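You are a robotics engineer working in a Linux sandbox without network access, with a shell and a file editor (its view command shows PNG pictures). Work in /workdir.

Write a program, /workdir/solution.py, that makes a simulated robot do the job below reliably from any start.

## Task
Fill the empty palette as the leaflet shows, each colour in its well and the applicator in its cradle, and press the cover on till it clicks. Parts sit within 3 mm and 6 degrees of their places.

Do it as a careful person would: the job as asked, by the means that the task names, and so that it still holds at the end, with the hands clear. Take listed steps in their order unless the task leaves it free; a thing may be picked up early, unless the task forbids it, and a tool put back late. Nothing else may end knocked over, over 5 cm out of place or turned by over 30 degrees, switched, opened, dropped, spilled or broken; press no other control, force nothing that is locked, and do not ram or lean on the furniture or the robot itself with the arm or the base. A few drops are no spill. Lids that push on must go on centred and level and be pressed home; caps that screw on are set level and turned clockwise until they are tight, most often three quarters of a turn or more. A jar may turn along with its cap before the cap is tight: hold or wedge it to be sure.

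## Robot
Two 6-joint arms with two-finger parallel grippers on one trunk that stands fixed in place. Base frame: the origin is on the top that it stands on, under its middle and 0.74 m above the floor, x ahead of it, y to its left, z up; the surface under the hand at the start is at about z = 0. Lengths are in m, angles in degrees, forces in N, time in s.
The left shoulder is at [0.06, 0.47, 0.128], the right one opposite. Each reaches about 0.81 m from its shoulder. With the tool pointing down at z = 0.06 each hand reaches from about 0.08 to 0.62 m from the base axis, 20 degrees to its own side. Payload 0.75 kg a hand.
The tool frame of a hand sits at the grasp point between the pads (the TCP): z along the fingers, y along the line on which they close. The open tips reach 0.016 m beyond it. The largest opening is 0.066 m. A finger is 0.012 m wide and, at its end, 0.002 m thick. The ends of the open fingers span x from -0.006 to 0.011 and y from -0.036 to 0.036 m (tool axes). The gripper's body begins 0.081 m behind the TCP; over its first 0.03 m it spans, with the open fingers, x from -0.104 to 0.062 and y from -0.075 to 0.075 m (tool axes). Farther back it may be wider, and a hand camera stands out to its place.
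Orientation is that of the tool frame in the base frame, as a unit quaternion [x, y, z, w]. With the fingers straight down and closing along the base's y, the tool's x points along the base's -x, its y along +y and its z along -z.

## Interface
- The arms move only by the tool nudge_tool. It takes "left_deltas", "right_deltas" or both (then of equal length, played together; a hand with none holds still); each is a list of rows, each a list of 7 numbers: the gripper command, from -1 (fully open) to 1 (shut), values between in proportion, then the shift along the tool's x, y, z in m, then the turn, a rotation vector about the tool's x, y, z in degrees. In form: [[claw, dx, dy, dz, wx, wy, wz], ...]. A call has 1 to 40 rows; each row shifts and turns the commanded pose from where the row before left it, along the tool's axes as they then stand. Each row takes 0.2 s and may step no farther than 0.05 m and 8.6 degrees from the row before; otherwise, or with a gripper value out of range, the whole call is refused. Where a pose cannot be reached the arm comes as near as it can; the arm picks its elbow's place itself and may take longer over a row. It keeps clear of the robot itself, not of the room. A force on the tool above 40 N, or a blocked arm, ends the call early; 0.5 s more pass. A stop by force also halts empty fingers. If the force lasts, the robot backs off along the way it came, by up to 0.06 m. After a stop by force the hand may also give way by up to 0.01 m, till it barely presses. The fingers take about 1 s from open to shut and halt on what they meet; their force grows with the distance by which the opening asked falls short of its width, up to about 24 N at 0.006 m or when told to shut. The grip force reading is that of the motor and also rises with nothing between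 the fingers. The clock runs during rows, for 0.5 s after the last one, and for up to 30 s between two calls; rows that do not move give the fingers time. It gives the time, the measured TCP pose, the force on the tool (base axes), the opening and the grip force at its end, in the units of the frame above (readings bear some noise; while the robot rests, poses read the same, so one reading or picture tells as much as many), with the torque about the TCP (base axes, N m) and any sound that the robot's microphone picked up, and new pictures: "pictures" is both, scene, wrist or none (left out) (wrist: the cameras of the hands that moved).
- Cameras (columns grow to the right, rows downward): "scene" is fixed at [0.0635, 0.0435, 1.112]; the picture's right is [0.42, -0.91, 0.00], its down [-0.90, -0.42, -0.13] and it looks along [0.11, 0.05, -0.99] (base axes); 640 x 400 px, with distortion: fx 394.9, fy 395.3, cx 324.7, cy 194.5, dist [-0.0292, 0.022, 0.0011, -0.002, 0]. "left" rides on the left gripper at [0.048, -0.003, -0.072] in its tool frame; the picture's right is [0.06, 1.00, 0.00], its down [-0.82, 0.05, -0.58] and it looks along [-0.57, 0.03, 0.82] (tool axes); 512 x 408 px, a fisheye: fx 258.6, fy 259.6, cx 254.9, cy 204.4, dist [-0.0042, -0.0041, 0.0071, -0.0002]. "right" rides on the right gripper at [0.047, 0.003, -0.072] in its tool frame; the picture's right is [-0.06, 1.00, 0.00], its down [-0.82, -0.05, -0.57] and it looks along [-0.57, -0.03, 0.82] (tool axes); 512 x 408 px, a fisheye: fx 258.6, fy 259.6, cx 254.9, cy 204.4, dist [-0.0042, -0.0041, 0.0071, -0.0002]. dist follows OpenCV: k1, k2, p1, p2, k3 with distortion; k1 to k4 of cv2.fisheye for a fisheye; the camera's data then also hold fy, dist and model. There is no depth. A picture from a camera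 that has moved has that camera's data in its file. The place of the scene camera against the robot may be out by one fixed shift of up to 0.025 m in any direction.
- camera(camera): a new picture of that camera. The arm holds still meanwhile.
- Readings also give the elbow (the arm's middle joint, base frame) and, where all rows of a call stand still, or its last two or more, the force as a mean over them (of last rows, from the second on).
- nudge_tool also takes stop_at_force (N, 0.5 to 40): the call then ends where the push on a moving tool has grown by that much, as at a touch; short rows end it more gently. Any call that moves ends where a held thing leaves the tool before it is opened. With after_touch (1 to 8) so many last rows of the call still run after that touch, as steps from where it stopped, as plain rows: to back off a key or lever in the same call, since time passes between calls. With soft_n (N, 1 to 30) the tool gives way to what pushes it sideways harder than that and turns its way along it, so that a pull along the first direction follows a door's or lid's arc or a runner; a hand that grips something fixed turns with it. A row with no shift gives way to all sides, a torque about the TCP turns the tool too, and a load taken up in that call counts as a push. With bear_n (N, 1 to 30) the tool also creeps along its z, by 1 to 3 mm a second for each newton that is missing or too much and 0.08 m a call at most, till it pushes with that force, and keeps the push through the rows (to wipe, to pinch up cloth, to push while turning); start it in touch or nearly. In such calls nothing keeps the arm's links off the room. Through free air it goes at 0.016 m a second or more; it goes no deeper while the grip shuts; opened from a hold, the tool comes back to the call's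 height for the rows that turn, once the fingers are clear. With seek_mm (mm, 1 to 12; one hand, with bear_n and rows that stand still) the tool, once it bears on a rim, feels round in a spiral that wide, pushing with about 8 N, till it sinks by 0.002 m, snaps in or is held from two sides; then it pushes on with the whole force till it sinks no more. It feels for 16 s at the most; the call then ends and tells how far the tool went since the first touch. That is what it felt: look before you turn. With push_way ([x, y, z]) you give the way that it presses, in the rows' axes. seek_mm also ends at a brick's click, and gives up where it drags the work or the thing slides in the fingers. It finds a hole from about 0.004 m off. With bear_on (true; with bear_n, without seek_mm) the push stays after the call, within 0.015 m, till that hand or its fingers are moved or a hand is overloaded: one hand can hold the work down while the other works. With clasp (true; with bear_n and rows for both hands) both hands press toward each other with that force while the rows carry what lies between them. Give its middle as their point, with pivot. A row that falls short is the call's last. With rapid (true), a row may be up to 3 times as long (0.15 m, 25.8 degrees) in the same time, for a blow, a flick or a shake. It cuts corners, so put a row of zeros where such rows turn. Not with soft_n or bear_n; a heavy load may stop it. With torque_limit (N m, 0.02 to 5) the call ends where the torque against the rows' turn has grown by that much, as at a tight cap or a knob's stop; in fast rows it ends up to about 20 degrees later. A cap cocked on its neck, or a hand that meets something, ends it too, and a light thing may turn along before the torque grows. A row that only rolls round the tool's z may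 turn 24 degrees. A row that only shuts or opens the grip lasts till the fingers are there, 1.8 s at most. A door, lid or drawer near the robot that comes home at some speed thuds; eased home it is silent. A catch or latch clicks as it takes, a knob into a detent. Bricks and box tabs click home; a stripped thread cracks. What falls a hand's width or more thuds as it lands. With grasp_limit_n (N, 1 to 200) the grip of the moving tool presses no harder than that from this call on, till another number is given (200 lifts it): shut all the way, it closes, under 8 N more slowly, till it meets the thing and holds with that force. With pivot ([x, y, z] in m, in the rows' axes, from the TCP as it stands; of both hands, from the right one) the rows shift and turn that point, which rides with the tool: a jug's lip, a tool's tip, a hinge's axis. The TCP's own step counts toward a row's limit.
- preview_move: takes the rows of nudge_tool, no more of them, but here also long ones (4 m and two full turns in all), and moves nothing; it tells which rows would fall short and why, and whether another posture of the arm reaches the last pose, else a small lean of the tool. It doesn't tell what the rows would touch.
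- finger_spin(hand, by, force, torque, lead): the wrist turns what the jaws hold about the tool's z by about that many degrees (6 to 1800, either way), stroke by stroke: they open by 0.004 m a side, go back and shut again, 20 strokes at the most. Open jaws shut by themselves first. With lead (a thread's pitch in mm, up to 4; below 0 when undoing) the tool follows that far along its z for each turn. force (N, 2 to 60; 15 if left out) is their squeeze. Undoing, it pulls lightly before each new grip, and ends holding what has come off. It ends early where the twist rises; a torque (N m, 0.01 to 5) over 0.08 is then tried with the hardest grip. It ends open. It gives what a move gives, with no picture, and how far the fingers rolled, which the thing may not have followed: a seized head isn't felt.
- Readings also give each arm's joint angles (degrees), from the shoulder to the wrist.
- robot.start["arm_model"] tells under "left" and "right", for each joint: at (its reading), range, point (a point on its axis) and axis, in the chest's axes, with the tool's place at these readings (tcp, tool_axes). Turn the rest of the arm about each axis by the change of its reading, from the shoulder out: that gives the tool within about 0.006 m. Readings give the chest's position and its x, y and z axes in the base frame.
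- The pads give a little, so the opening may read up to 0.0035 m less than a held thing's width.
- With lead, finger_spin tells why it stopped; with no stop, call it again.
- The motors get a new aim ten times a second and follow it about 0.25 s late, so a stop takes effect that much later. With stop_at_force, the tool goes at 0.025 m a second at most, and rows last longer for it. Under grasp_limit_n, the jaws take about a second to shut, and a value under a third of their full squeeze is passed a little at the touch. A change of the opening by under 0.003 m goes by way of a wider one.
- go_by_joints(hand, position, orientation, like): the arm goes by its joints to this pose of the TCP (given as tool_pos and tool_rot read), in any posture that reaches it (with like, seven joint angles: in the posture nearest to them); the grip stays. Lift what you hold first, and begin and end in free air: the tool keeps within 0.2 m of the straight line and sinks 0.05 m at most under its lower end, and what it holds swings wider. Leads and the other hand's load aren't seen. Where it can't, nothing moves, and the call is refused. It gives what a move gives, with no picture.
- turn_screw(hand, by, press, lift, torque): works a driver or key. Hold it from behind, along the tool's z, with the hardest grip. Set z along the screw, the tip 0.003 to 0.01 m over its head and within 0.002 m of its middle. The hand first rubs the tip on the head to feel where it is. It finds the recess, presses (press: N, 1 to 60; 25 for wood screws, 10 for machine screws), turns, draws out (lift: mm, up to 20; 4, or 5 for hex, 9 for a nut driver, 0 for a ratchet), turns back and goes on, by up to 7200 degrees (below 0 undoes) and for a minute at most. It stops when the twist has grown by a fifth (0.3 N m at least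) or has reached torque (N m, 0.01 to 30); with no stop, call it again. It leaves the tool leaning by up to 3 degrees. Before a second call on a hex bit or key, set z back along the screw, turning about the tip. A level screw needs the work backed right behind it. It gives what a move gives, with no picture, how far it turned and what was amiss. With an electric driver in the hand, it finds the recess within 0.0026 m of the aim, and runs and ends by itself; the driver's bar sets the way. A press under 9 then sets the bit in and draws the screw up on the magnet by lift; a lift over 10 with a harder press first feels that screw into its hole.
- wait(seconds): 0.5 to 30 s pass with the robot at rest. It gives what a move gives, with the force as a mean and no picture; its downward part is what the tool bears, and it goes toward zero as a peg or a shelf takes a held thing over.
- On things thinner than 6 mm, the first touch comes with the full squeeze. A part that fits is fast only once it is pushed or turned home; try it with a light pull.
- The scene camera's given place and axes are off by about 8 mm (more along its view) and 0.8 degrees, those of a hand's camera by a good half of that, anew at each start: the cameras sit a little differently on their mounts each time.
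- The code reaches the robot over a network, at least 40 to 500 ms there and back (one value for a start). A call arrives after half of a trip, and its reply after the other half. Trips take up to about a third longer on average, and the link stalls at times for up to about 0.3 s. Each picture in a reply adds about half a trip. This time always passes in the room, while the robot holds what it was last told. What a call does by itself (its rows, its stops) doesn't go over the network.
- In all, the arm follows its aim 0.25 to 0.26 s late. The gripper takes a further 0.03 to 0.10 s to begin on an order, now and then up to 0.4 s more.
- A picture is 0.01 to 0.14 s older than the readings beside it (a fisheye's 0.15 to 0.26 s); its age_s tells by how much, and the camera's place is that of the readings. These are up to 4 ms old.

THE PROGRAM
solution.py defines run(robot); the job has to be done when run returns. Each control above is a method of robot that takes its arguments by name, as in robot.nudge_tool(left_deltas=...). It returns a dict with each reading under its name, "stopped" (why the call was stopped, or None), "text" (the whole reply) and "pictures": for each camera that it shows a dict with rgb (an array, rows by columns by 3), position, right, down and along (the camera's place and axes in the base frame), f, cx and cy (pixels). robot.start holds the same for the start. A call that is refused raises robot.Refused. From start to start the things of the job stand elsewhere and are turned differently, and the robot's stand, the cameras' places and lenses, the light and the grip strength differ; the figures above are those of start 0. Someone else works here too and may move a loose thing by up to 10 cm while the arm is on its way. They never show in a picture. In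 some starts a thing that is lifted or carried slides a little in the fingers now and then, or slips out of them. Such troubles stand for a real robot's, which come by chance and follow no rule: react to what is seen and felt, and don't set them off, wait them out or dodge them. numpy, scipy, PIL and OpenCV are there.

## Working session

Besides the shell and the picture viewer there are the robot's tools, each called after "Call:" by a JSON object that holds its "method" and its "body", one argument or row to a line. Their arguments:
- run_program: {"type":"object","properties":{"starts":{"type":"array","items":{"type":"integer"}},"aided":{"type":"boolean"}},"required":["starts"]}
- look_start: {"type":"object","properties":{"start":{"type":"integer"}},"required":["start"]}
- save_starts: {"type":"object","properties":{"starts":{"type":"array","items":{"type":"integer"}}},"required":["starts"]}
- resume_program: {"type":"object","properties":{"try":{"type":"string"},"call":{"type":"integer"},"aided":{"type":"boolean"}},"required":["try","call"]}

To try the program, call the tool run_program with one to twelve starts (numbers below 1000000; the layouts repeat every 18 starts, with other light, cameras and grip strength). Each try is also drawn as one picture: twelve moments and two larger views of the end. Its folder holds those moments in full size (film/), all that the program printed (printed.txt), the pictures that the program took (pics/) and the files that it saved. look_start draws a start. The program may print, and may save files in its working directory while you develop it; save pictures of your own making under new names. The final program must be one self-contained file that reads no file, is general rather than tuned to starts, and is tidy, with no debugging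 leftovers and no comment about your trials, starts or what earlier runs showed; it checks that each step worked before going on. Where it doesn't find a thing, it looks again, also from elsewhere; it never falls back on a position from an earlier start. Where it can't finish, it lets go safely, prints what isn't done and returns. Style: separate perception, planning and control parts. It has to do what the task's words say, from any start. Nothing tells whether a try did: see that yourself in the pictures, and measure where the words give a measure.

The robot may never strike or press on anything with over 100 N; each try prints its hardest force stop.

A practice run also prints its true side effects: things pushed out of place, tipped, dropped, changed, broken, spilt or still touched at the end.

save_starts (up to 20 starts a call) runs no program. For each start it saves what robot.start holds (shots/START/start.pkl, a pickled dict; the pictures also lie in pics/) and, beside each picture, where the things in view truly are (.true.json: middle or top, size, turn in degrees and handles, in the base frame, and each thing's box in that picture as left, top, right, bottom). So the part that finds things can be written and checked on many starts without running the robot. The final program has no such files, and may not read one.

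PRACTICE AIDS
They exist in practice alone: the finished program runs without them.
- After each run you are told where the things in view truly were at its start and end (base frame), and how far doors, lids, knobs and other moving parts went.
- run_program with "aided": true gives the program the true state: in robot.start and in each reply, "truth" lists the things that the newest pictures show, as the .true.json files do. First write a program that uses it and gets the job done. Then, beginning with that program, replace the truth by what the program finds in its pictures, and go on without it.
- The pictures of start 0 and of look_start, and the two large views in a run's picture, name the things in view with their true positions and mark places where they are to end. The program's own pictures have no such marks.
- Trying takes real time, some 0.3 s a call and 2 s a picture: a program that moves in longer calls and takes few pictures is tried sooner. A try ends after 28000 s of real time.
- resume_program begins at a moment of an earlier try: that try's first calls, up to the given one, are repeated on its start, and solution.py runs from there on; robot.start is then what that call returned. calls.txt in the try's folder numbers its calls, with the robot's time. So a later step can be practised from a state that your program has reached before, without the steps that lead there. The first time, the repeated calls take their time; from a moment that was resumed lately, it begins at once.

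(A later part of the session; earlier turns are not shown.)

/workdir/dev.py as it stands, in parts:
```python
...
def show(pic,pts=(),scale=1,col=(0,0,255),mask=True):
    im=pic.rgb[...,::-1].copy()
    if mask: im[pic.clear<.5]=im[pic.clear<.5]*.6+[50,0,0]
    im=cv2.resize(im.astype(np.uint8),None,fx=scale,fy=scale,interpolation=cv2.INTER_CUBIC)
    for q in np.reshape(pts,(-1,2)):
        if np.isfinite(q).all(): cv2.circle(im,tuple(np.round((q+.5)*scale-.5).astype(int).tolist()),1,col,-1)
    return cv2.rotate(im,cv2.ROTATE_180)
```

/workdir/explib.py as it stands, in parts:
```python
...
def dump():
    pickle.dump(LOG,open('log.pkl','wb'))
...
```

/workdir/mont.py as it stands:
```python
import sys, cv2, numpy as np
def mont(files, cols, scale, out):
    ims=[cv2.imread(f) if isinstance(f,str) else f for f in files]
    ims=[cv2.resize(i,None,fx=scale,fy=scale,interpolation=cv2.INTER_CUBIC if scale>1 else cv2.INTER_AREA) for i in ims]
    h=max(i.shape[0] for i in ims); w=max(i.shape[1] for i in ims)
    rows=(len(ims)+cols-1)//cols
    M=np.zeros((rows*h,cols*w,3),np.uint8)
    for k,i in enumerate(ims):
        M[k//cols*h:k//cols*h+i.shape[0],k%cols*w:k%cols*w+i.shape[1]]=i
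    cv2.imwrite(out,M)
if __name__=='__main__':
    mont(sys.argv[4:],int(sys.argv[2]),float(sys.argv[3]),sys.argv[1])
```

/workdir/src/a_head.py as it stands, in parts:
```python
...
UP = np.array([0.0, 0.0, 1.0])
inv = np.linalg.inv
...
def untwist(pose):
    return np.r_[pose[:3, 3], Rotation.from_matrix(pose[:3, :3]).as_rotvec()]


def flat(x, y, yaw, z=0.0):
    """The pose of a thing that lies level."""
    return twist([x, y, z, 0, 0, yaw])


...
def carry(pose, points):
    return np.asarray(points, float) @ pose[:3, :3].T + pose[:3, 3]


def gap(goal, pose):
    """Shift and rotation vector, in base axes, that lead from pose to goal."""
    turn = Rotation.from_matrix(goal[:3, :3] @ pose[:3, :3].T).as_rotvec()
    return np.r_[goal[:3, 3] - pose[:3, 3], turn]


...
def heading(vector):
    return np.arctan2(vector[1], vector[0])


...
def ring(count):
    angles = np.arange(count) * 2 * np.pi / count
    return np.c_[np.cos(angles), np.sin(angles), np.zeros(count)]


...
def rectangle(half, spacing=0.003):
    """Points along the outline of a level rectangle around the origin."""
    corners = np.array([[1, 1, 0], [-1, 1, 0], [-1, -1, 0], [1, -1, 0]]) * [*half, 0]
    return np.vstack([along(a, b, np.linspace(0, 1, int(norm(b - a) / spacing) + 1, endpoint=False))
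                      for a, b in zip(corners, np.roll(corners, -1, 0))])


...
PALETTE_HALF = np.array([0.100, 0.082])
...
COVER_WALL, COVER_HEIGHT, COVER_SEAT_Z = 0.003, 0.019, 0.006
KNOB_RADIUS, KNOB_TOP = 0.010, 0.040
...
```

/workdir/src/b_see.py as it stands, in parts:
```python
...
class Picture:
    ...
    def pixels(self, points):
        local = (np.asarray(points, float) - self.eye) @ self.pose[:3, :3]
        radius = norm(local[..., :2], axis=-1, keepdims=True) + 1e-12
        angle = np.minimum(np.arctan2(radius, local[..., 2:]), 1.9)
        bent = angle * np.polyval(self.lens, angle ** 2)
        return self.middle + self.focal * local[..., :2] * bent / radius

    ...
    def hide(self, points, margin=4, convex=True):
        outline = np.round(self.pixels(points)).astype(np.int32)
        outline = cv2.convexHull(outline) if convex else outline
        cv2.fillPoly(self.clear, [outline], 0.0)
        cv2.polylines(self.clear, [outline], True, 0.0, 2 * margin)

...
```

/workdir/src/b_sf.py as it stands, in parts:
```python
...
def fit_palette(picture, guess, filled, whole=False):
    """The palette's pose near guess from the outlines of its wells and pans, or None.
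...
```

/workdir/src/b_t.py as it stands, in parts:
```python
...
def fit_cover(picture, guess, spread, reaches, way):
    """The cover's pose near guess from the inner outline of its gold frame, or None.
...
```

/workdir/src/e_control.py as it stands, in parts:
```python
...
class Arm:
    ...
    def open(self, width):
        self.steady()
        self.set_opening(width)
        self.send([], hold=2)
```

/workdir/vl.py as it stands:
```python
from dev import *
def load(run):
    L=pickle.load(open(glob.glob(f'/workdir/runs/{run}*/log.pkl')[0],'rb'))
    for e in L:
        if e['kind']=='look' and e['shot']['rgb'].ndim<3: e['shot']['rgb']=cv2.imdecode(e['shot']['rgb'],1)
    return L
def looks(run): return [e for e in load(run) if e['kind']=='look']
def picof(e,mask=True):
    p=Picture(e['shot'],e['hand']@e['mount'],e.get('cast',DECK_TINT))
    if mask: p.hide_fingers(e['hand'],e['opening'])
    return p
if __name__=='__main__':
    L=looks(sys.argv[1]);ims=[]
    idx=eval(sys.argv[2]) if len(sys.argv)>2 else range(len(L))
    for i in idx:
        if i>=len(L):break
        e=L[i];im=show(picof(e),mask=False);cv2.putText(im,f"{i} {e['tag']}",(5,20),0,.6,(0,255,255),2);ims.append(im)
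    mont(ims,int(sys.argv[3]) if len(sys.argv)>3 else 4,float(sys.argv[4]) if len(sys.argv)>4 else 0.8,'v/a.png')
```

View /workdir/v/a.png

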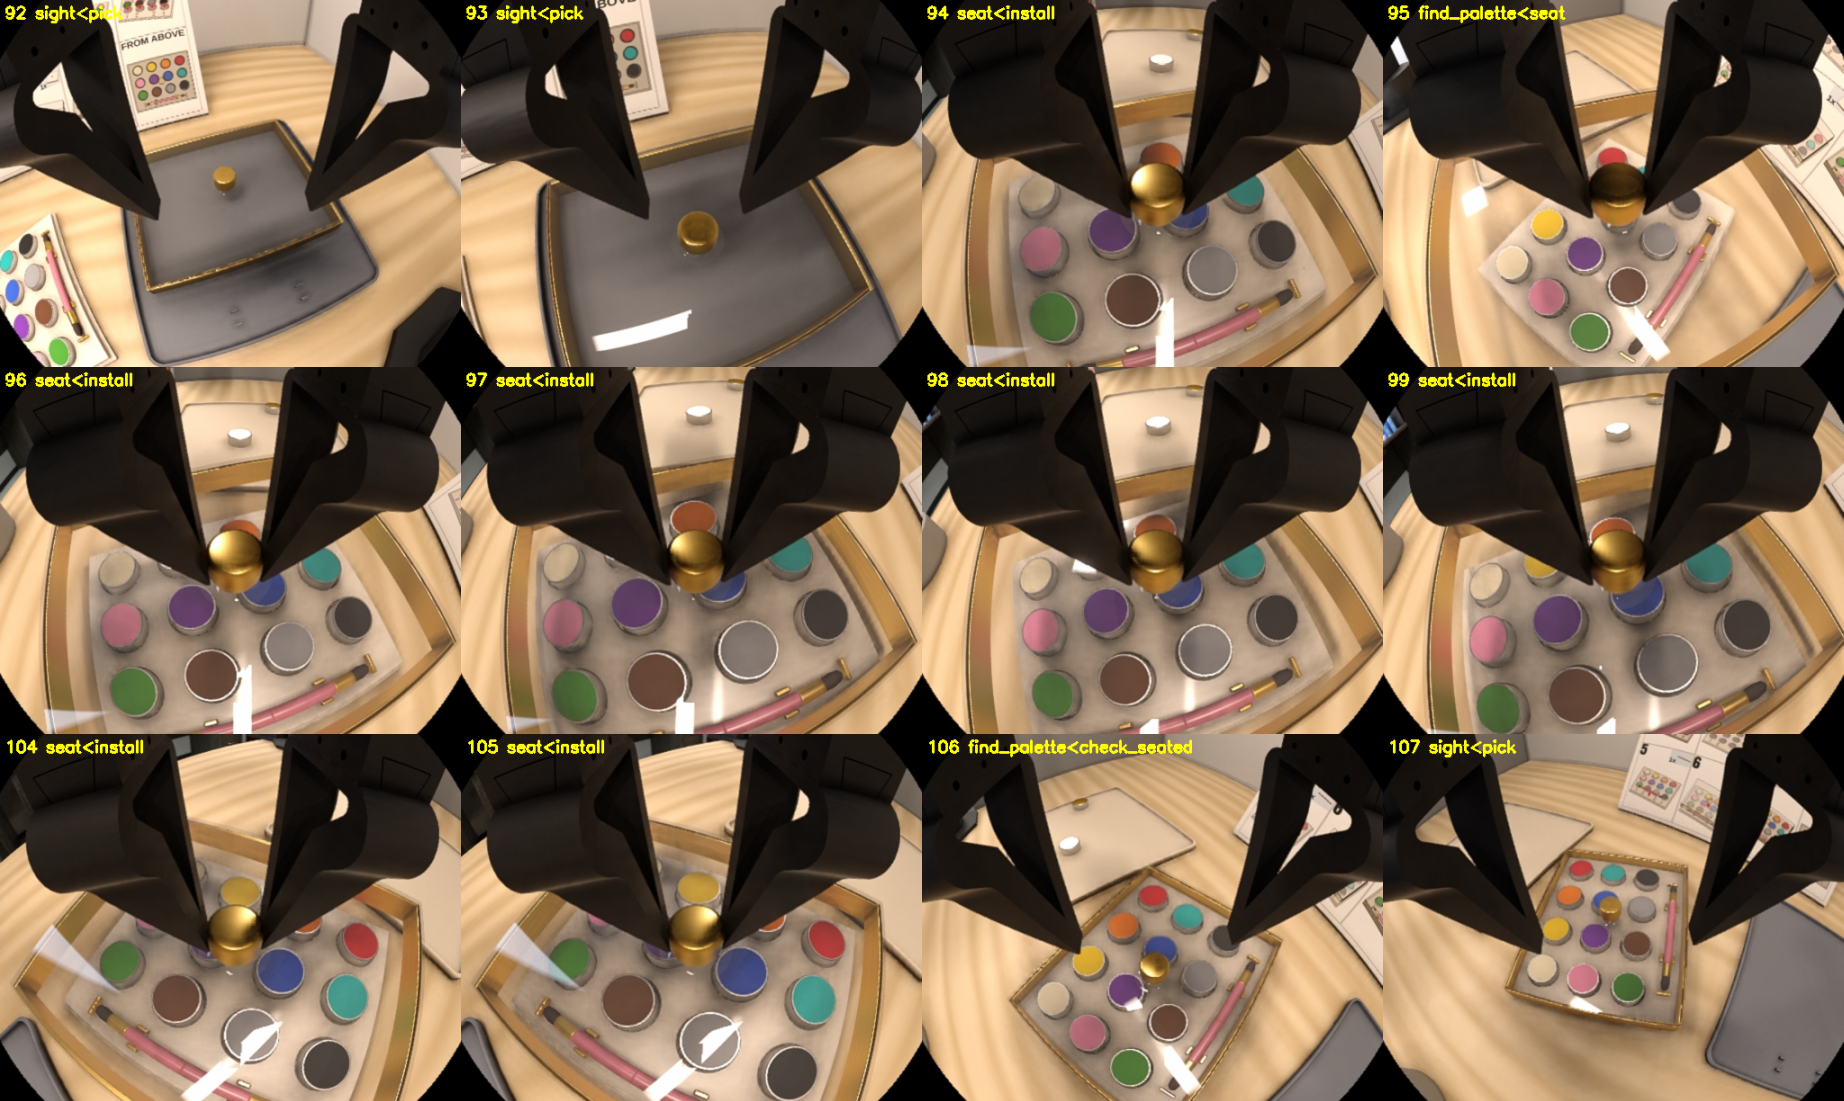

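```bash
cd /workdir; cat src/b_see.py src/b_sf.py; cat dev.py
```

```text
# ----------------------------------------------------------------------------------------------
# Perception: pictures and edges
# ----------------------------------------------------------------------------------------------

def sample(image, pixels):
    grid = np.asarray(pixels, np.float32)
    shape = grid.shape[:-1]
    if grid.size == 0:
        return np.zeros(shape + image.shape[2:], image.dtype)
    grid = grid.reshape(-1, shape[-1] if shape else 1, 2)
    values = cv2.remap(image, grid[..., 0], grid[..., 1], cv2.INTER_LINEAR)
    return values.reshape(shape + image.shape[2:])


class Picture:
    """A hand camera's picture, the camera's pose and a mask of what the hand leaves in view."""

    def __init__(self, shot, pose, cast=DECK_TINT):
        self.cast = cast
        self.rgb = cv2.GaussianBlur(shot["rgb"].astype(np.float32), (0, 0), 0.5)
        self.grey = self.rgb.mean(2)
        self.pose = pose
        self.focal = np.array([shot["f"], shot["fy"]], float)
        self.middle = np.array([shot["cx"], shot["cy"]], float)
        self.lens = np.r_[np.asarray(shot["dist"], float)[3::-1], 1.0]
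        self.clear = np.zeros(self.grey.shape, np.float32)
        cv2.circle(self.clear, tuple(self.middle.astype(int).tolist()), int(1.06 * shot["f"]), 1.0, -1)
        self.clear[:3] = self.clear[-3:] = self.clear[:, :3] = self.clear[:, -3:] = 0

    @property
    def eye(self):
        return self.pose[:3, 3]

    def pixels(self, points):
        local = (np.asarray(points, float) - self.eye) @ self.pose[:3, :3]
        radius = norm(local[..., :2], axis=-1, keepdims=True) + 1e-12
        angle = np.minimum(np.arctan2(radius, local[..., 2:]), 1.9)
        bent = angle * np.polyval(self.lens, angle ** 2)
        return self.middle + self.focal * local[..., :2] * bent / radius

    def rays(self, pixels):
        plane = (np.asarray(pixels, float) - self.middle) / self.focal
        bent = norm(plane, axis=-1, keepdims=True) + 1e-12
        angle = bent
        for _ in range(4):
            angle = bent / np.polyval(self.lens, angle ** 2)
        return np.concatenate([plane / bent * np.sin(angle), np.cos(angle)], -1) @ self.pose[:3, :3].T

    def shows(self, pixels):
        return sample(self.clear, pixels) > 0.99

    def colours(self, points):
        """Colours at these points, NaN where they are out of view."""
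        pixels = self.pixels(points)
        return np.where(self.shows(pixels)[..., None], sample(self.rgb, pixels), np.nan)

    def hide(self, points, margin=4, convex=True):
        outline = np.round(self.pixels(points)).astype(np.int32)
        outline = cv2.convexHull(outline) if convex else outline
        cv2.fillPoly(self.clear, [outline], 0.0)
        cv2.polylines(self.clear, [outline], True, 0.0, 2 * margin)

    def hide_fingers(self, tool, opening):
        corners = np.array(FINGER_OUTLINE) + [0, opening / 2, 0]
        outline = np.vstack([along(a, b, np.arange(8) / 8)
                             for a, b in zip(corners, np.roll(corners, -1, 0))])
        for side in (1, -1):
            self.hide(carry(tool, outline * [1, side, 1]), convex=False)

    def chart(self, frame, half, step):
        """The x-y plane of frame seen square on: colours, where they are valid, and the points."""
        x, y = np.meshgrid(*(np.arange(-h, h + step / 2, step) for h in half))
        points = carry(frame, np.stack([x, y, 0 * x], -1))
        pixels = self.pixels(points)
        return sample(self.rgb, pixels), self.shows(pixels), points


def meet_plane(frame, eye, rays, z):
    """Where rays from eye meet the planes at height z of frame, as x and y in that frame."""
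    origin = (eye - frame[:3, 3]) @ frame[:3, :3]
    ways = rays @ frame[:3, :3]
    return origin[:2] + ways[:, :2] * ((z - origin[2]) / ways[:, 2])[:, None]


def first_edges(picture, starts, ends, signal=None, share=0.3, floor=3.0):
    """The first marked edge on each line from starts to ends (pixels), and which lines have one.

    With a signal image an edge is a rise of it; without, any change of colour.
    """
    count = int(np.clip(2 * norm(ends - starts, axis=1).max(), 8, 160))
    step = (ends - starts) / count
    path = starts[:, None] + np.arange(count + 1)[None, :, None] * step[:, None]
    half = 0.6 * unit(step)[:, None]
    if signal is None:
        change = norm(sample(picture.rgb, path + half) - sample(picture.rgb, path - half), axis=2) / 1.7
    else:
        change = sample(signal, path + half) - sample(signal, path - half)
    change = change * np.logical_and.accumulate(picture.shows(path), axis=1)
    before, here, after = change[:, :-2], change[:, 1:-1], change[:, 2:]
    least = np.maximum(share * change.max(1, keepdims=True), floor)
    peaks = (here >= before) & (here > after) & (here > least) & (after != 0)
    line, index = np.arange(len(starts)), peaks.argmax(1)
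    a, b, c = before[line, index], here[line, index], after[line, index]
    place = index + 1 + np.clip(0.5 * (a - c) / np.minimum(a - 2 * b + c, -1e-6), -0.5, 0.5)
    return starts + place[:, None] * step, peaks.any(1)


def locate_camera_on_hand(shots, opening, nominal):
    """The camera's pose in the tool frame, from the outline of the fingers in its pictures."""
    picture = Picture({**shots[0], "rgb": np.max([s["rgb"] for s in shots], 0)}, nominal)
    shares = np.linspace(0, 1, 14)
    edges = [(along(a, b, shares) + [0, opening / 2, 0]) * [1, side, 1]
             for side in (1, -1) for a, b in FINGER_EDGES]
    inner = np.repeat([[0.002, side * (opening / 2 + 0.005), 0.0] for side in (1, -1)], 3 * len(shares), 0)
    points = np.vstack(edges)
    tangents = np.vstack([np.gradient(picture.pixels(edge), axis=0) for edge in edges])
    normals = unit(tangents[:, ::-1] * [1, -1])
    normals *= np.sign(np.sum((picture.pixels(points) - picture.pixels(inner)) * normals, 1))[:, None]

    shifts = np.array(list(product(np.arange(-0.018, 0.0181, 0.0015), repeat=3)))
    pixels = picture.pixels(points[None] - shifts[:, None])
    shade = np.log(picture.grey + 10)
    contrast = sample(shade, pixels + 3 * normals) - sample(shade, pixels - 3 * normals)
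    picture.pose = shifted(nominal, shifts[np.minimum(contrast, 0.8).sum(1).argmax()])

    for reach in (5, 3):
        start, pixels = picture.pose, picture.pixels(points)
        found, valid = first_edges(picture, pixels - reach * normals, pixels + reach * normals,
                                   picture.grey, share=0.8)

        def misfit(x):
            picture.pose = start @ twist(x)
            return np.sum((picture.pixels(points) - found) * normals, 1)[valid]

        _, error, _ = robust_fit(misfit, [0.01] * 3 + [0.002] * 3, (2, 1, 0.5, 0.5))
    return picture.pose if np.sum(np.abs(error) < 1) > 0.6 * len(points) else None

# ----------------------------------------------------------------------------------------------
# Perception: pans and their shades
# ----------------------------------------------------------------------------------------------

def tint(colours):
    """Warmth (red against blue), greenness and lightness of colours, as logarithms."""
    red, green, blue = np.moveaxis(np.log(np.asarray(colours) + 12.0), -1, 0)
    return np.stack([red - blue, green - (red + blue) / 2, (red + green + blue) / 3], -1)


def in_view(colours):
    colours = colours.reshape(-1, 3)
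    return colours[~np.isnan(colours[:, 0])]


def shade_costs(look, blur=1.0):
    """How badly a look matches each of the shades; a good match costs less than about 6."""
    means = np.array(list(SHADES.values()))
    warm, green = np.abs(means[:, :2]).T
    spread = np.c_[0.045 + 0.09 * warm + 0.04 * green, 0.016 + 0.07 * green + 0.015 * warm,
                   0.09 + 0.25 * means[:, 3], 0.045 + 0 * warm]
    return np.sum(3 * np.log1p(((look - means) / (blur * spread)) ** 2 / 4), 1)


def disc_outline(picture, frame, radius, span, signal=None, count=40):
    """Rays to the edge of the disc around frame's origin, sought within span times its radius.

    Also gives how much of that edge should be in view.
    """
    starts, rim, ends = (picture.pixels(carry(frame, ring(count) * radius * s)) for s in (span[0], 1, span[1]))
    found, valid = first_edges(picture, starts, ends, signal)
    return picture.rays(found[valid]), np.mean(picture.shows(starts) & picture.shows(rim))


def fit_disc(picture, frame, reach=0.004, swell=0.0008):
    """Slide frame in its own plane onto the top of the pan that is about reach from its origin.

    On pale shades the outline may be that of the metal rim, so the radius is uncertain by swell.
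    Also gives the share of the outline that bears the fit out.
    """
    pixel = norm(frame[:3, 3] - picture.eye) / picture.focal[0]
    for span in ((0.15, 1.7), (0.6, 1.35), (0.78, 1.22)):
        rays, _ = disc_outline(picture, frame, POWDER_RADIUS, span)
        if len(rays) < 12:
            return frame, 0.0
        met = meet_plane(frame, picture.eye, rays, 0.0)
        wide = 0.15 * POWDER_RADIUS * (span[1] - span[0])
        x, error, _ = robust_fit(lambda x: norm(met - x[:2], axis=1) - POWDER_RADIUS - x[2],
                                 [reach, reach, swell], np.geomspace(wide, max(0.25 * wide, 0.4 * pixel), 4))
        frame = frame @ flat(*x[:2], 0)
    return frame, np.sum(np.abs(error) < max(0.9 * pixel, 0.0006)) / 40


def fit_seated_disc(pictures):
    """The pose, with its tilt, of a pan's top near the origin of the pictures' frame; or None."""
    pose = np.eye(4)
    for span, scales in (((0.3, 1.45), (2e-3, 1e-3, 1e-3)), ((0.75, 1.25), (7e-4, 4e-4, 4e-4))):
        outlines = [(picture.eye, disc_outline(picture, pose, POWDER_RADIUS, span, count=60)[0])
                    for picture in pictures]

        def misfit(x):
            met = np.vstack([meet_plane(pose @ twist([*x[:5], 0]), eye, rays, 0.0) for eye, rays in outlines])
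            return norm(met, axis=1) - POWDER_RADIUS - x[5]

        x, error, _ = robust_fit(misfit, [0.004, 0.004, 0.002, 0.2, 0.2, 0.002], scales)
        pose = pose @ twist([*x[:5], 0])
    return pose if np.sum(np.abs(error) < 0.0006) > 25 * len(pictures) else None


@dataclass(eq=False)
class Disc:
    """A pan's top or an empty well as one picture shows it."""
    centre: np.ndarray
    eye: np.ndarray
    look: np.ndarray
    support: float
    distinct: bool
    clipped: bool

    @property
    def dark(self):
        return self.look[2] < -0.6 and norm(self.look[:2]) < 0.3


def measure_disc(picture, centre):
    """The level disc of a pan's size near centre, or None."""
    frame, support = fit_disc(picture, rigid(None, centre), reach=0.01, swell=0.00025)
    centre = frame[:3, 3]
    inside = in_view(picture.colours(centre + np.vstack([ring(12) * r for r in (0.003, 0.006, 0.009)])))
    around = in_view(picture.colours(centre + ring(32) * 0.034 - PAN_HEIGHT * UP))
    rims = picture.colours(centre + ring(24)[:, None] * np.linspace(0.7, 1.4, 9)[:, None] * POWDER_RADIUS)
    rims = rims[~np.isnan(rims).any((1, 2))] + 25
    if support < 0.45 or len(inside) < 24 or len(around) < 8 or len(rims) < 12:
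        return None
    colour = np.median(inside, 0)
    sheen = np.percentile(norm(np.log((inside + 25) / (colour + 25)), axis=1), 80)
    contrast = np.percentile(norm(np.log(rims / rims[:, :1]), axis=2).max(1), 15)
    if contrast < 0.06 or sheen > 0.33:
        return None
    look = np.r_[tint(colour) - [*picture.cast, tint(np.median(around, 0))[2]], sheen]
    return Disc(centre, picture.eye.copy(), look, support, contrast > 0.08 + 1.7 * sheen, colour.max() > 247)


def roundness(image, valid, radius):
    """How strongly each pixel is ringed by an edge at this radius (pixels) around a plain middle."""
    shade = np.log(cv2.GaussianBlur(image, (0, 0), 0.7) + 25)
    gx, gy = (cv2.Sobel(shade, cv2.CV_32F, *order, scale=1 / 8) for order in ((1, 0), (0, 1)))
    size = valid.shape[::-1]
    valid = cv2.erode(valid.astype(np.float32), np.ones((5, 5), np.uint8))

    def fetch(values, offset):
        return cv2.warpAffine(values, np.c_[np.eye(2), -offset], size)

    rims = []
    for way in ring(16)[:, :2]:
        edge = norm(gx * np.float32(way[0]) + gy * np.float32(way[1]), axis=2) * valid
        rims.append(np.max([fetch(edge, way * radius * s) for s in (0.9, 1.0, 1.12)], 0))
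    core = cv2.getStructuringElement(cv2.MORPH_ELLIPSE, (int(0.6 * radius) * 2 + 1,) * 2).astype(np.float32)
    busy = cv2.filter2D(np.sqrt(np.sum(gx ** 2 + gy ** 2, 2)), -1, core / core.sum())
    return (np.sort(rims, 0)[2:8].mean(0) - busy) * valid


def peaks_of(score, least, apart):
    best = cv2.dilate(score, np.ones((2 * apart + 1,) * 2, np.uint8))
    rows, columns = np.nonzero((score == best) & (score > least))
    order = np.argsort(-score[rows, columns])[:60]
    return list(zip(rows[order], columns[order]))


def find_discs(picture):
    """All pans and wells that the picture shows well."""
    step, reach = 0.0015, 1.5 * picture.eye[2]
    image, valid, points = picture.chart(flat(*picture.eye[:2], 0, 0.015), (reach, reach), step)
    valid &= norm(points[..., :2] - picture.eye[:2], axis=2) < reach
    discs = []
    for place in peaks_of(roundness(image, valid, POWDER_RADIUS / step), 0.012, 8):
        disc = measure_disc(picture, points[place])
        if disc and disc.distinct and all(norm(disc.centre - other.centre) > 0.02 for other in discs):
            discs.append(disc)
    return discs


# ----------------------------------------------------------------------------------------------
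# Perception: the palette
# ----------------------------------------------------------------------------------------------

def site_outlines(picture, palette, sites, filled, span):
    """Rays to the outlines of the wells or pans at these sites, each ray's site, and the shares in view."""
    tops = sites + np.where(filled, SEATED_TOP, (FLOOR_Z + DECK_Z) / 2)[:, None] * UP
    outlines = [disc_outline(picture, palette @ rigid(None, top), POWDER_RADIUS, span,
                             None if full else picture.grey) for top, full in zip(tops, filled)]
    rays, shares = zip(*outlines)
    return np.vstack(rays), np.repeat(np.arange(len(sites)), [len(r) for r in rays]), np.array(shares)


def site_misfit(picture, palette, rays, sites, filled, swell):
    """How far each ray passes outside its well or pan; these look larger by swell."""
    def outside(z, radius):
        return norm(meet_plane(palette, picture.eye, rays, z) - sites[:, :2], axis=1) - radius

    well = np.maximum(outside(FLOOR_Z, INLAY_RADIUS), outside(DECK_Z, WELL_RADIUS))
    return np.where(filled, outside(SEATED_TOP, POWDER_RADIUS) - swell[1], well - swell[0])


def bears_out(picture, palette, filled, swell, whole):
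    """Whether the wells are seen where this pose puts them, and it is not off by a row or a column."""
    kinds = np.pad(filled.reshape(3, 4), 1, "edge").ravel()
    rays, owner, shares = site_outlines(picture, palette, LATTICE, kinds, (0.65, 1.25))
    error = site_misfit(picture, palette, rays, LATTICE[owner], kinds[owner], swell)
    limit = max(0.0011, 0.9 * norm(palette[:3, 3] - picture.eye) / picture.focal[0])
    support = np.bincount(owner, np.abs(error) < limit, len(LATTICE)) / 40
    votes = ((shares > 0.4) * np.where(support > 0.5 * shares, 1, -1)).reshape(5, 6)
    seen, missed = votes[1:4, 1:5] > 0, votes[1:4, 1:5] < 0
    if seen.sum() < 3 or missed.sum() > 0.26 * seen.sum():
        return False
    if whole and not (seen.any(0).all() and seen.any(1).all() and seen.sum() > 7):
        return False
    return all(votes[row:row + 3, column:column + 4].sum() <= seen.sum() - missed.sum()
               for row, column in product(range(3), repeat=2))


def fit_palette(picture, guess, filled, whole=False):
    """The palette's pose near guess from the outlines of its wells and pans, or None.

    filled tells for each well whether it holds a pan. Also gives the fit's information matrix.
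    """
    pose = guess
    for span, scales in (((0.1, 1.9), (4e-3, 2e-3, 1e-3)), ((0.45, 1.4), (1e-3, 6e-4, 4e-4)),
                         ((0.65, 1.25), (4e-4, 3e-4, 3e-4))):
        rays, owner, _ = site_outlines(picture, pose, WELLS, filled, span)
        if len(rays) < 50:
            return None
        x, _, information = robust_fit(
            lambda x: site_misfit(picture, pose @ twist(x), rays, WELLS[owner], filled[owner], x[6:]),
            [0.02] * 3 + [0.1] * 3 + [0.0003] * 2, np.repeat(scales, 2))
        pose = pose @ twist(x)
    if pose[2, 2] < np.cos(0.2) or not bears_out(picture, pose, filled, x[6:], whole):
        return None
    return pose, inv(inv(information)[:6, :6])


def lattice_poses(picture):
    """Level poses of the palette that put its wells on the discs in the picture, the best first."""
    centres = np.array([at_height(disc.eye, disc.centre, 0.013) @ [1, 1j, 0] for disc in find_discs(picture)])
    wells, found = WELLS @ [1, 1j, 0], []
    for first, second in product(centres, repeat=2):
        if not 0.039 < abs(second - first) < 0.053 or (second - first).real < 0:
            continue
        for well in wells[np.arange(12) % 4 < 3]:
            turn = (second - first) / abs(second - first)
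            origin = first - well * turn
            for limit in (0.013, 0.010):
                apart = np.abs((origin + turn * wells)[:, None] - centres)
                hit = apart.min(1) < limit
                if hit.sum() < 6:
                    break
                model, seen = wells[hit], centres[apart.argmin(1)[hit]]
                turn = np.exp(1j * np.angle(np.vdot(model - model.mean(), seen - seen.mean())))
                origin = seen.mean() - model.mean() * turn
            else:
                score = np.sum(1 - (apart.min(1)[hit] / 0.013) ** 2)
                found.append((score, flat(origin.real, origin.imag, np.angle(turn))))
    poses = []
    for _, pose in sorted(found, key=lambda entry: -entry[0]):
        if all(np.abs(gap(pose, other)).max() > 0.02 for other in poses):
            poses.append(pose)
    return poses


def deck_colours(picture, palette):
    return in_view(picture.colours(carry(palette, BETWEEN_WELLS + DECK_Z * UP)))


def cradle_likeness(picture, palette):
    """The share of the strip where the cradle would be that has the deck's colour."""
    strip = [(x, y, DECK_Z) for x in np.linspace(-0.088, 0.088, 23) for y in (-0.0645, -0.070, -0.074)]
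    deck, strip = deck_colours(picture, palette), in_view(picture.colours(carry(palette, strip)))
    if len(deck) == 0 or len(strip) < 20:
        return np.nan
    change = np.abs(tint(strip) - tint(np.median(deck, 0)))
    return np.mean((change[:, 0] < 0.065) & (change[:, 2] < 0.3))


def find_palette(picture, filled, before=None):
    """Like fit_palette, wherever the palette lies; its pose before settles a doubt about its way round."""
    for pose in lattice_poses(picture)[:4]:
        turned = pose @ flat(0, 2 * WELLS[4, 1], np.pi)
        fits = [fit for guess in (pose, turned) if (fit := fit_palette(picture, guess, filled, whole=True))]
        if len(fits) == 1 and 1 < filled.sum() < 11:
            return fits[0]
        if len(fits) == 2:
            lead = cradle_likeness(picture, fits[0][0]) - cradle_likeness(picture, fits[1][0])
            if before is not None:
                lead = np.nan_to_num(lead) + 0.5 * pose[:3, 0] @ before[:3, 0]
            return fits[int(lead < 0)] if abs(lead) > 0.25 else None
    return None
import os
os.environ['OMP_NUM_THREADS']='1';os.environ['OPENBLAS_NUM_THREADS']='1'
import glob,pickle,sys,time,json
import numpy as np
np.set_printoptions(precision=4, suppress=True, linewidth=200)
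exec(compile(''.join(open(f).read() for f in sorted(glob.glob('/workdir/src/[a-y]_*.py'))),'sol','exec'))
from mont import mont
def camT(p): return rigid(np.array([p['right'],p['down'],p['along']],float).T,p['position'])
def toolT(r,h): return rigid(Rotation.from_quat(r[h+'_tool_rot']).as_matrix(),r[h+'_tool_pos'])
def show(pic,pts=(),scale=1,col=(0,0,255),mask=True):
    im=pic.rgb[...,::-1].copy()
    if mask: im[pic.clear<.5]=im[pic.clear<.5]*.6+[50,0,0]
    im=cv2.resize(im.astype(np.uint8),None,fx=scale,fy=scale,interpolation=cv2.INTER_CUBIC)
    for q in np.reshape(pts,(-1,2)):
        if np.isfinite(q).all(): cv2.circle(im,tuple(np.round((q+.5)*scale-.5).astype(int).tolist()),1,col,-1)
    return cv2.rotate(im,cv2.ROTATE_180)
```

```bash
cd /workdir; cat > m1.py <<'E'
from vl import *
MM=np.array([1e3]*3+[57.3]*3)
np.set_printoptions(precision=1,suppress=True)
D={}
for s in (2,4,5,6,7,8):
    L=load(f'016_start{s}')
    snap=[e['reply']['t'] for e in L if e['kind']=='send' and 'heard: snap' in e['reply']['text']][0]
    K=[e for e in L if e['kind']=='look']
    first=min(e['n'] for e in K if e['in_hand'] is not None and e['opening']>0.018 and e['opening']<0.024)
    D[s]=[dict(e,closed=e['t']>snap) for e in K if e['n']>=first-2]
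pickle.dump(D,open('covers.pkl','wb'))
for s,K in D.items():
    print('start',s)
    for e in K:
        if not e['closed'] or e['in_hand'] is None or not e['tag'].startswith('seat'): continue
        p=picof(e,False)
        c=fit_cover(p,e['hand']@e['in_hand'],[0.004]*3+[0.03]*3,(0.008,0.004),-1)
        if c is None: print(e['n'],'no cover');continue
        p=picof(e);p.hide(carry(c,KNOB_RADIUS*ring(8)+COVER_HEIGHT*UP),3)
        for sp in (0,np.pi):
            f=fit_palette(p,c@flat(0,0,sp,-COVER_SEAT_Z),np.ones(12,bool))
            if f: 
                pal=f[0]@flat(0,0,sp,COVER_SEAT_Z);h=inv(e['hand'])
                print(e['n'],'cover-pal in hand',gap(h@c,h@pal)*MM,'cover in pal',untwist(inv(f[0])@c@flat(0,0,sp))*MM, 'turn',round(np.degrees(heading((h@c)[:3,0]))))
E
python m1.py
```

```text
start 2
106 cover-pal in hand [-0.7 -0.2 -3.7  0.7 -0.6 -0. ] cover in pal [ 0.5 -0.5  9.7 -1.  -0.2  0.1] turn -30
111 cover-pal in hand [-0.7 -0.2 -3.6  0.8 -0.6  0. ] cover in pal [ 0.5 -0.5  9.6 -1.  -0.1 -0. ] turn -30
116 cover-pal in hand [-0.8 -0.2 -3.7  0.9 -0.6  0.1] cover in pal [ 0.6 -0.5  9.7 -1.  -0.1 -0.1] turn -30
124 cover-pal in hand [ 4.7 -2.6 -3.4 -2.9  0.6 -1. ] cover in pal [ 3.7 -3.7  9.5 -1.4  2.7  0.8] turn 104
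129 cover-pal in hand [-0.2  1.3 -3.9  0.4  1.  -0. ] cover in pal [-1.3 -0.1  9.9 -0.9 -0.7  0. ] turn 105
start 4
99 no cover
104 cover-pal in hand [ 0.2  0.8 -5.3  0.1 -0.3 -0.3] cover in pal [-0.7 -0.4 11.3  0.3  0.   0.3] turn 105
109 cover-pal in hand [ 0.   0.7 -5.3  0.  -0.1 -0.2] cover in pal [-0.7 -0.2 11.3  0.1 -0.   0.2] turn 105
117 no cover
122 no cover
127 no cover
start 5
102 cover-pal in hand [-1.5  0.1 -5.  -0.5  0.7 -0.2] cover in pal [-1.5 -0.5 11.  -0.3 -0.8  0.2] turn 15
107 cover-pal in hand [-1.6  0.1 -5.  -0.5  0.8 -0.2] cover in pal [-1.6 -0.6 11.  -0.3 -0.9  0.2] turn 15
112 cover-pal in hand [-1.3  0.  -5.  -0.7  0.6 -0.3] cover in pal [-1.3 -0.4 11.  -0.6 -0.8  0.2] turn 15
120 no cover
121 no cover
122 no cover
start 6
103 cover-pal in hand [ 0.1  1.  -5.1 -0.6  0.4 -0.2] cover in pal [-0.  -0.9 11.1 -0.6 -0.4  0.2] turn 180
108 no cover
113 cover-pal in hand [ 0.   0.7 -5.1 -0.8  0.4 -0.2] cover in pal [-0.1 -0.6 11.1 -0.8 -0.4  0.2] turn 180
121 cover-pal in hand [-0.  -0.7 -5.8 -0.6  0.6  0. ] cover in pal [ 0.7 -0.1 11.8 -0.4  0.7 -0. ] turn 75
126 cover-pal in hand [-0.2 -1.  -5.8 -0.7  0.6  0.1] cover in pal [ 1.  -0.1 11.8 -0.4  0.9 -0.1] turn 75
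131 cover-pal in hand [-0.2 -1.1 -5.9 -0.8  0.6  0.1] cover in pal [ 1.2 -0.  11.9 -0.3  1.  -0.1] turn 75
132 cover-pal in hand [-0.1 -0.8 -5.8 -0.6  0.6  0. ] cover in pal [ 0.8 -0.1 11.8 -0.4  0.7 -0. ] turn 75
start 7
111 cover-pal in hand [-0.6  1.  -4.4  0.5 -0.4  0.2] cover in pal [-0.6 -1.  10.4  0.5  0.4 -0.2] turn -180
116 cover-pal in hand [-0.2  1.  -4.5  0.6 -0.5  0.2] cover in pal [-0.2 -1.  10.5  0.6  0.5 -0.2] turn -180
121 no cover
129 cover-pal in hand [-0.3 -1.2 -5.  -0.9 -0.1 -0. ] cover in pal [ 1.2 -0.1 11.   0.4  0.8  0. ] turn 75
134 cover-pal in hand [-0.2 -1.  -4.9 -0.7 -0.1 -0.1] cover in pal [ 1.  -0.1 10.9  0.3  0.7  0.1] turn 75
139 cover-pal in hand [-0.2 -0.9 -4.9 -0.7 -0.1 -0. ] cover in pal [ 0.9 -0.  10.9  0.3  0.7  0. ] turn 75
start 8
111 cover-pal in hand [-0.4 -0.9 -4.4  0.1  0.1 -0.1] cover in pal [ 0.3 -1.  10.4 -0.1  0.2  0.1] turn -15
116 cover-pal in hand [-0.5 -0.7 -4.3  0.3  0.2 -0. ] cover in pal [ 0.4 -0.8 10.3 -0.2  0.2  0. ] turn -15
```

```bash
cd /workdir; cat > m2.py <<'E'
from dev import *
from vl import picof
D=pickle.load(open('covers.pkl','rb'))
ims=[]
for s,n in eval(sys.argv[1]):
    e=[e for e in D[s] if e['n']==n][0]
    p=picof(e,False)
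    c=fit_cover(p,e['hand']@e['in_hand'],[0.004]*3+[0.03]*3,(0.008,0.004),-1)
    half=PALETTE_HALF-COVER_WALL
    pts=np.vstack([rectangle(half,0.01),rectangle(half,0.01)+COVER_HEIGHT*UP,rectangle(PALETTE_HALF,0.01)+COVER_HEIGHT*UP,KNOB_RADIUS*ring(24)+KNOB_TOP*UP])
    ims.append(show(p,p.pixels(carry(c,pts)),2,mask=False))
    for t in e['truth']:
        if t['name'] in('clear palette cover','empty palette'): print({k:v for k,v in t.items() if k not in('box',)})
mont(ims,2,0.95,'v/a.png')
E
python m2.py "[(7,105),(6,97),(8,97),(5,94)]" | cut -c1-400 | head -4
```

```text
{'name': 'empty palette', 'centre': [0.345, -0.068, 0.009], 'size': [0.2, 0.164, 0.017], 'yaw': -90.0, 'tilt': 0, 'foot_top_z': [0.0, 0.017]}
{'name': 'clear palette cover', 'centre': [0.349, -0.067, 0.044], 'size': [0.2, 0.164, 0.04], 'yaw': -90.0, 'tilt': 1, 'foot_top_z': [0.022, 0.067]}
{'name': 'empty palette', 'centre': [0.344, -0.068, 0.009], 'size': [0.2, 0.164, 0.017], 'yaw': -90.0, 'tilt': 0, 'foot_top_z': [0.0, 0.017]}
{'name': 'clear palette cover', 'centre': [0.346, -0.067, 0.042], 'size': [0.2, 0.164, 0.04], 'yaw': -91.0, 'tilt': 1, 'foot_top_z': [0.02, 0.064]}Traceback (most recent call last):
  File "/workdir/m2.py", line 11, in <module>
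    ims.append(show(p,p.pixels(carry(c,pts)),2,mask=False))
                               ~~~~~^^^^^^^
  File "sol", line 58, in carry
TypeError: 'NoneType' object is not subscriptable
```

View /workdir/v/a.png

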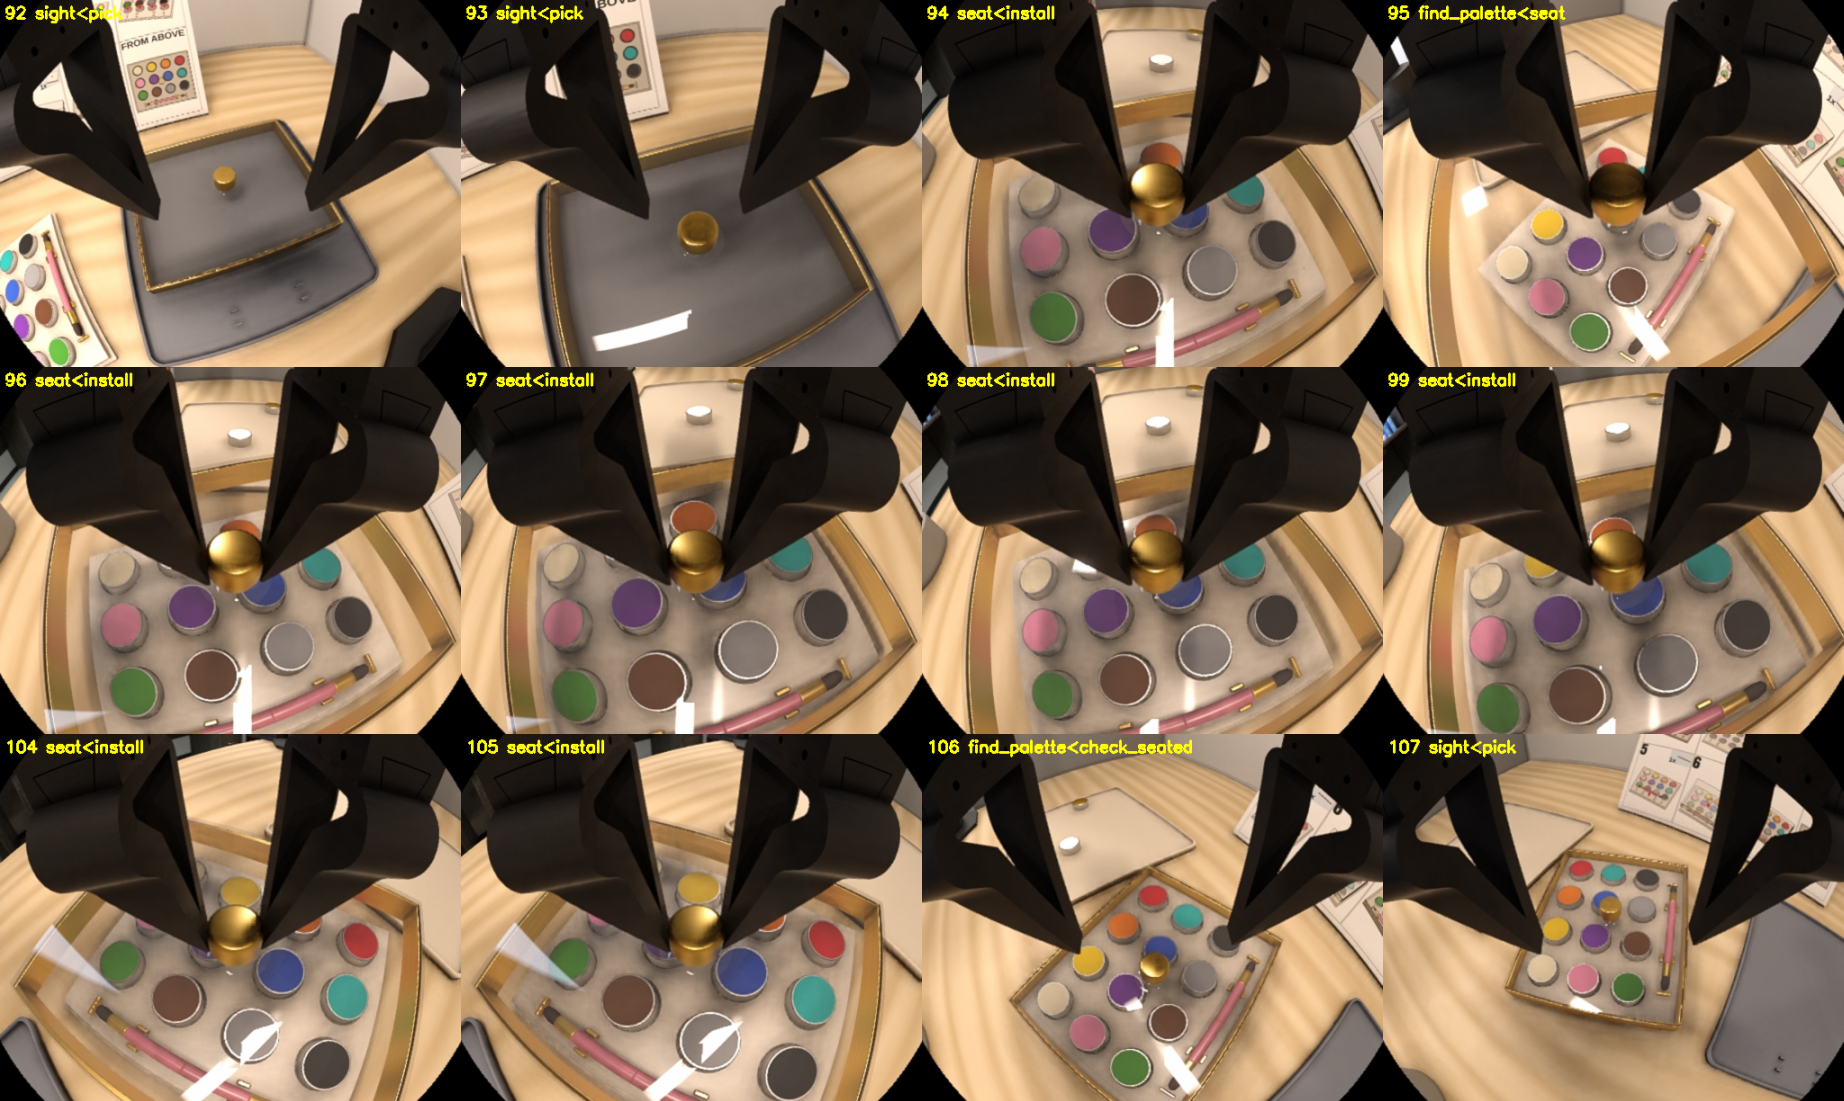

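```bash
cd /workdir; sed -i 's/p=picof(e,False)/p=picof(e)/' m2.py m1.py; sed -i '/for t in e/,+1d' m2.py; python m2.py "[(7,105),(6,97),(8,97),(5,94)]" && echo ok
```

```text
ok
```

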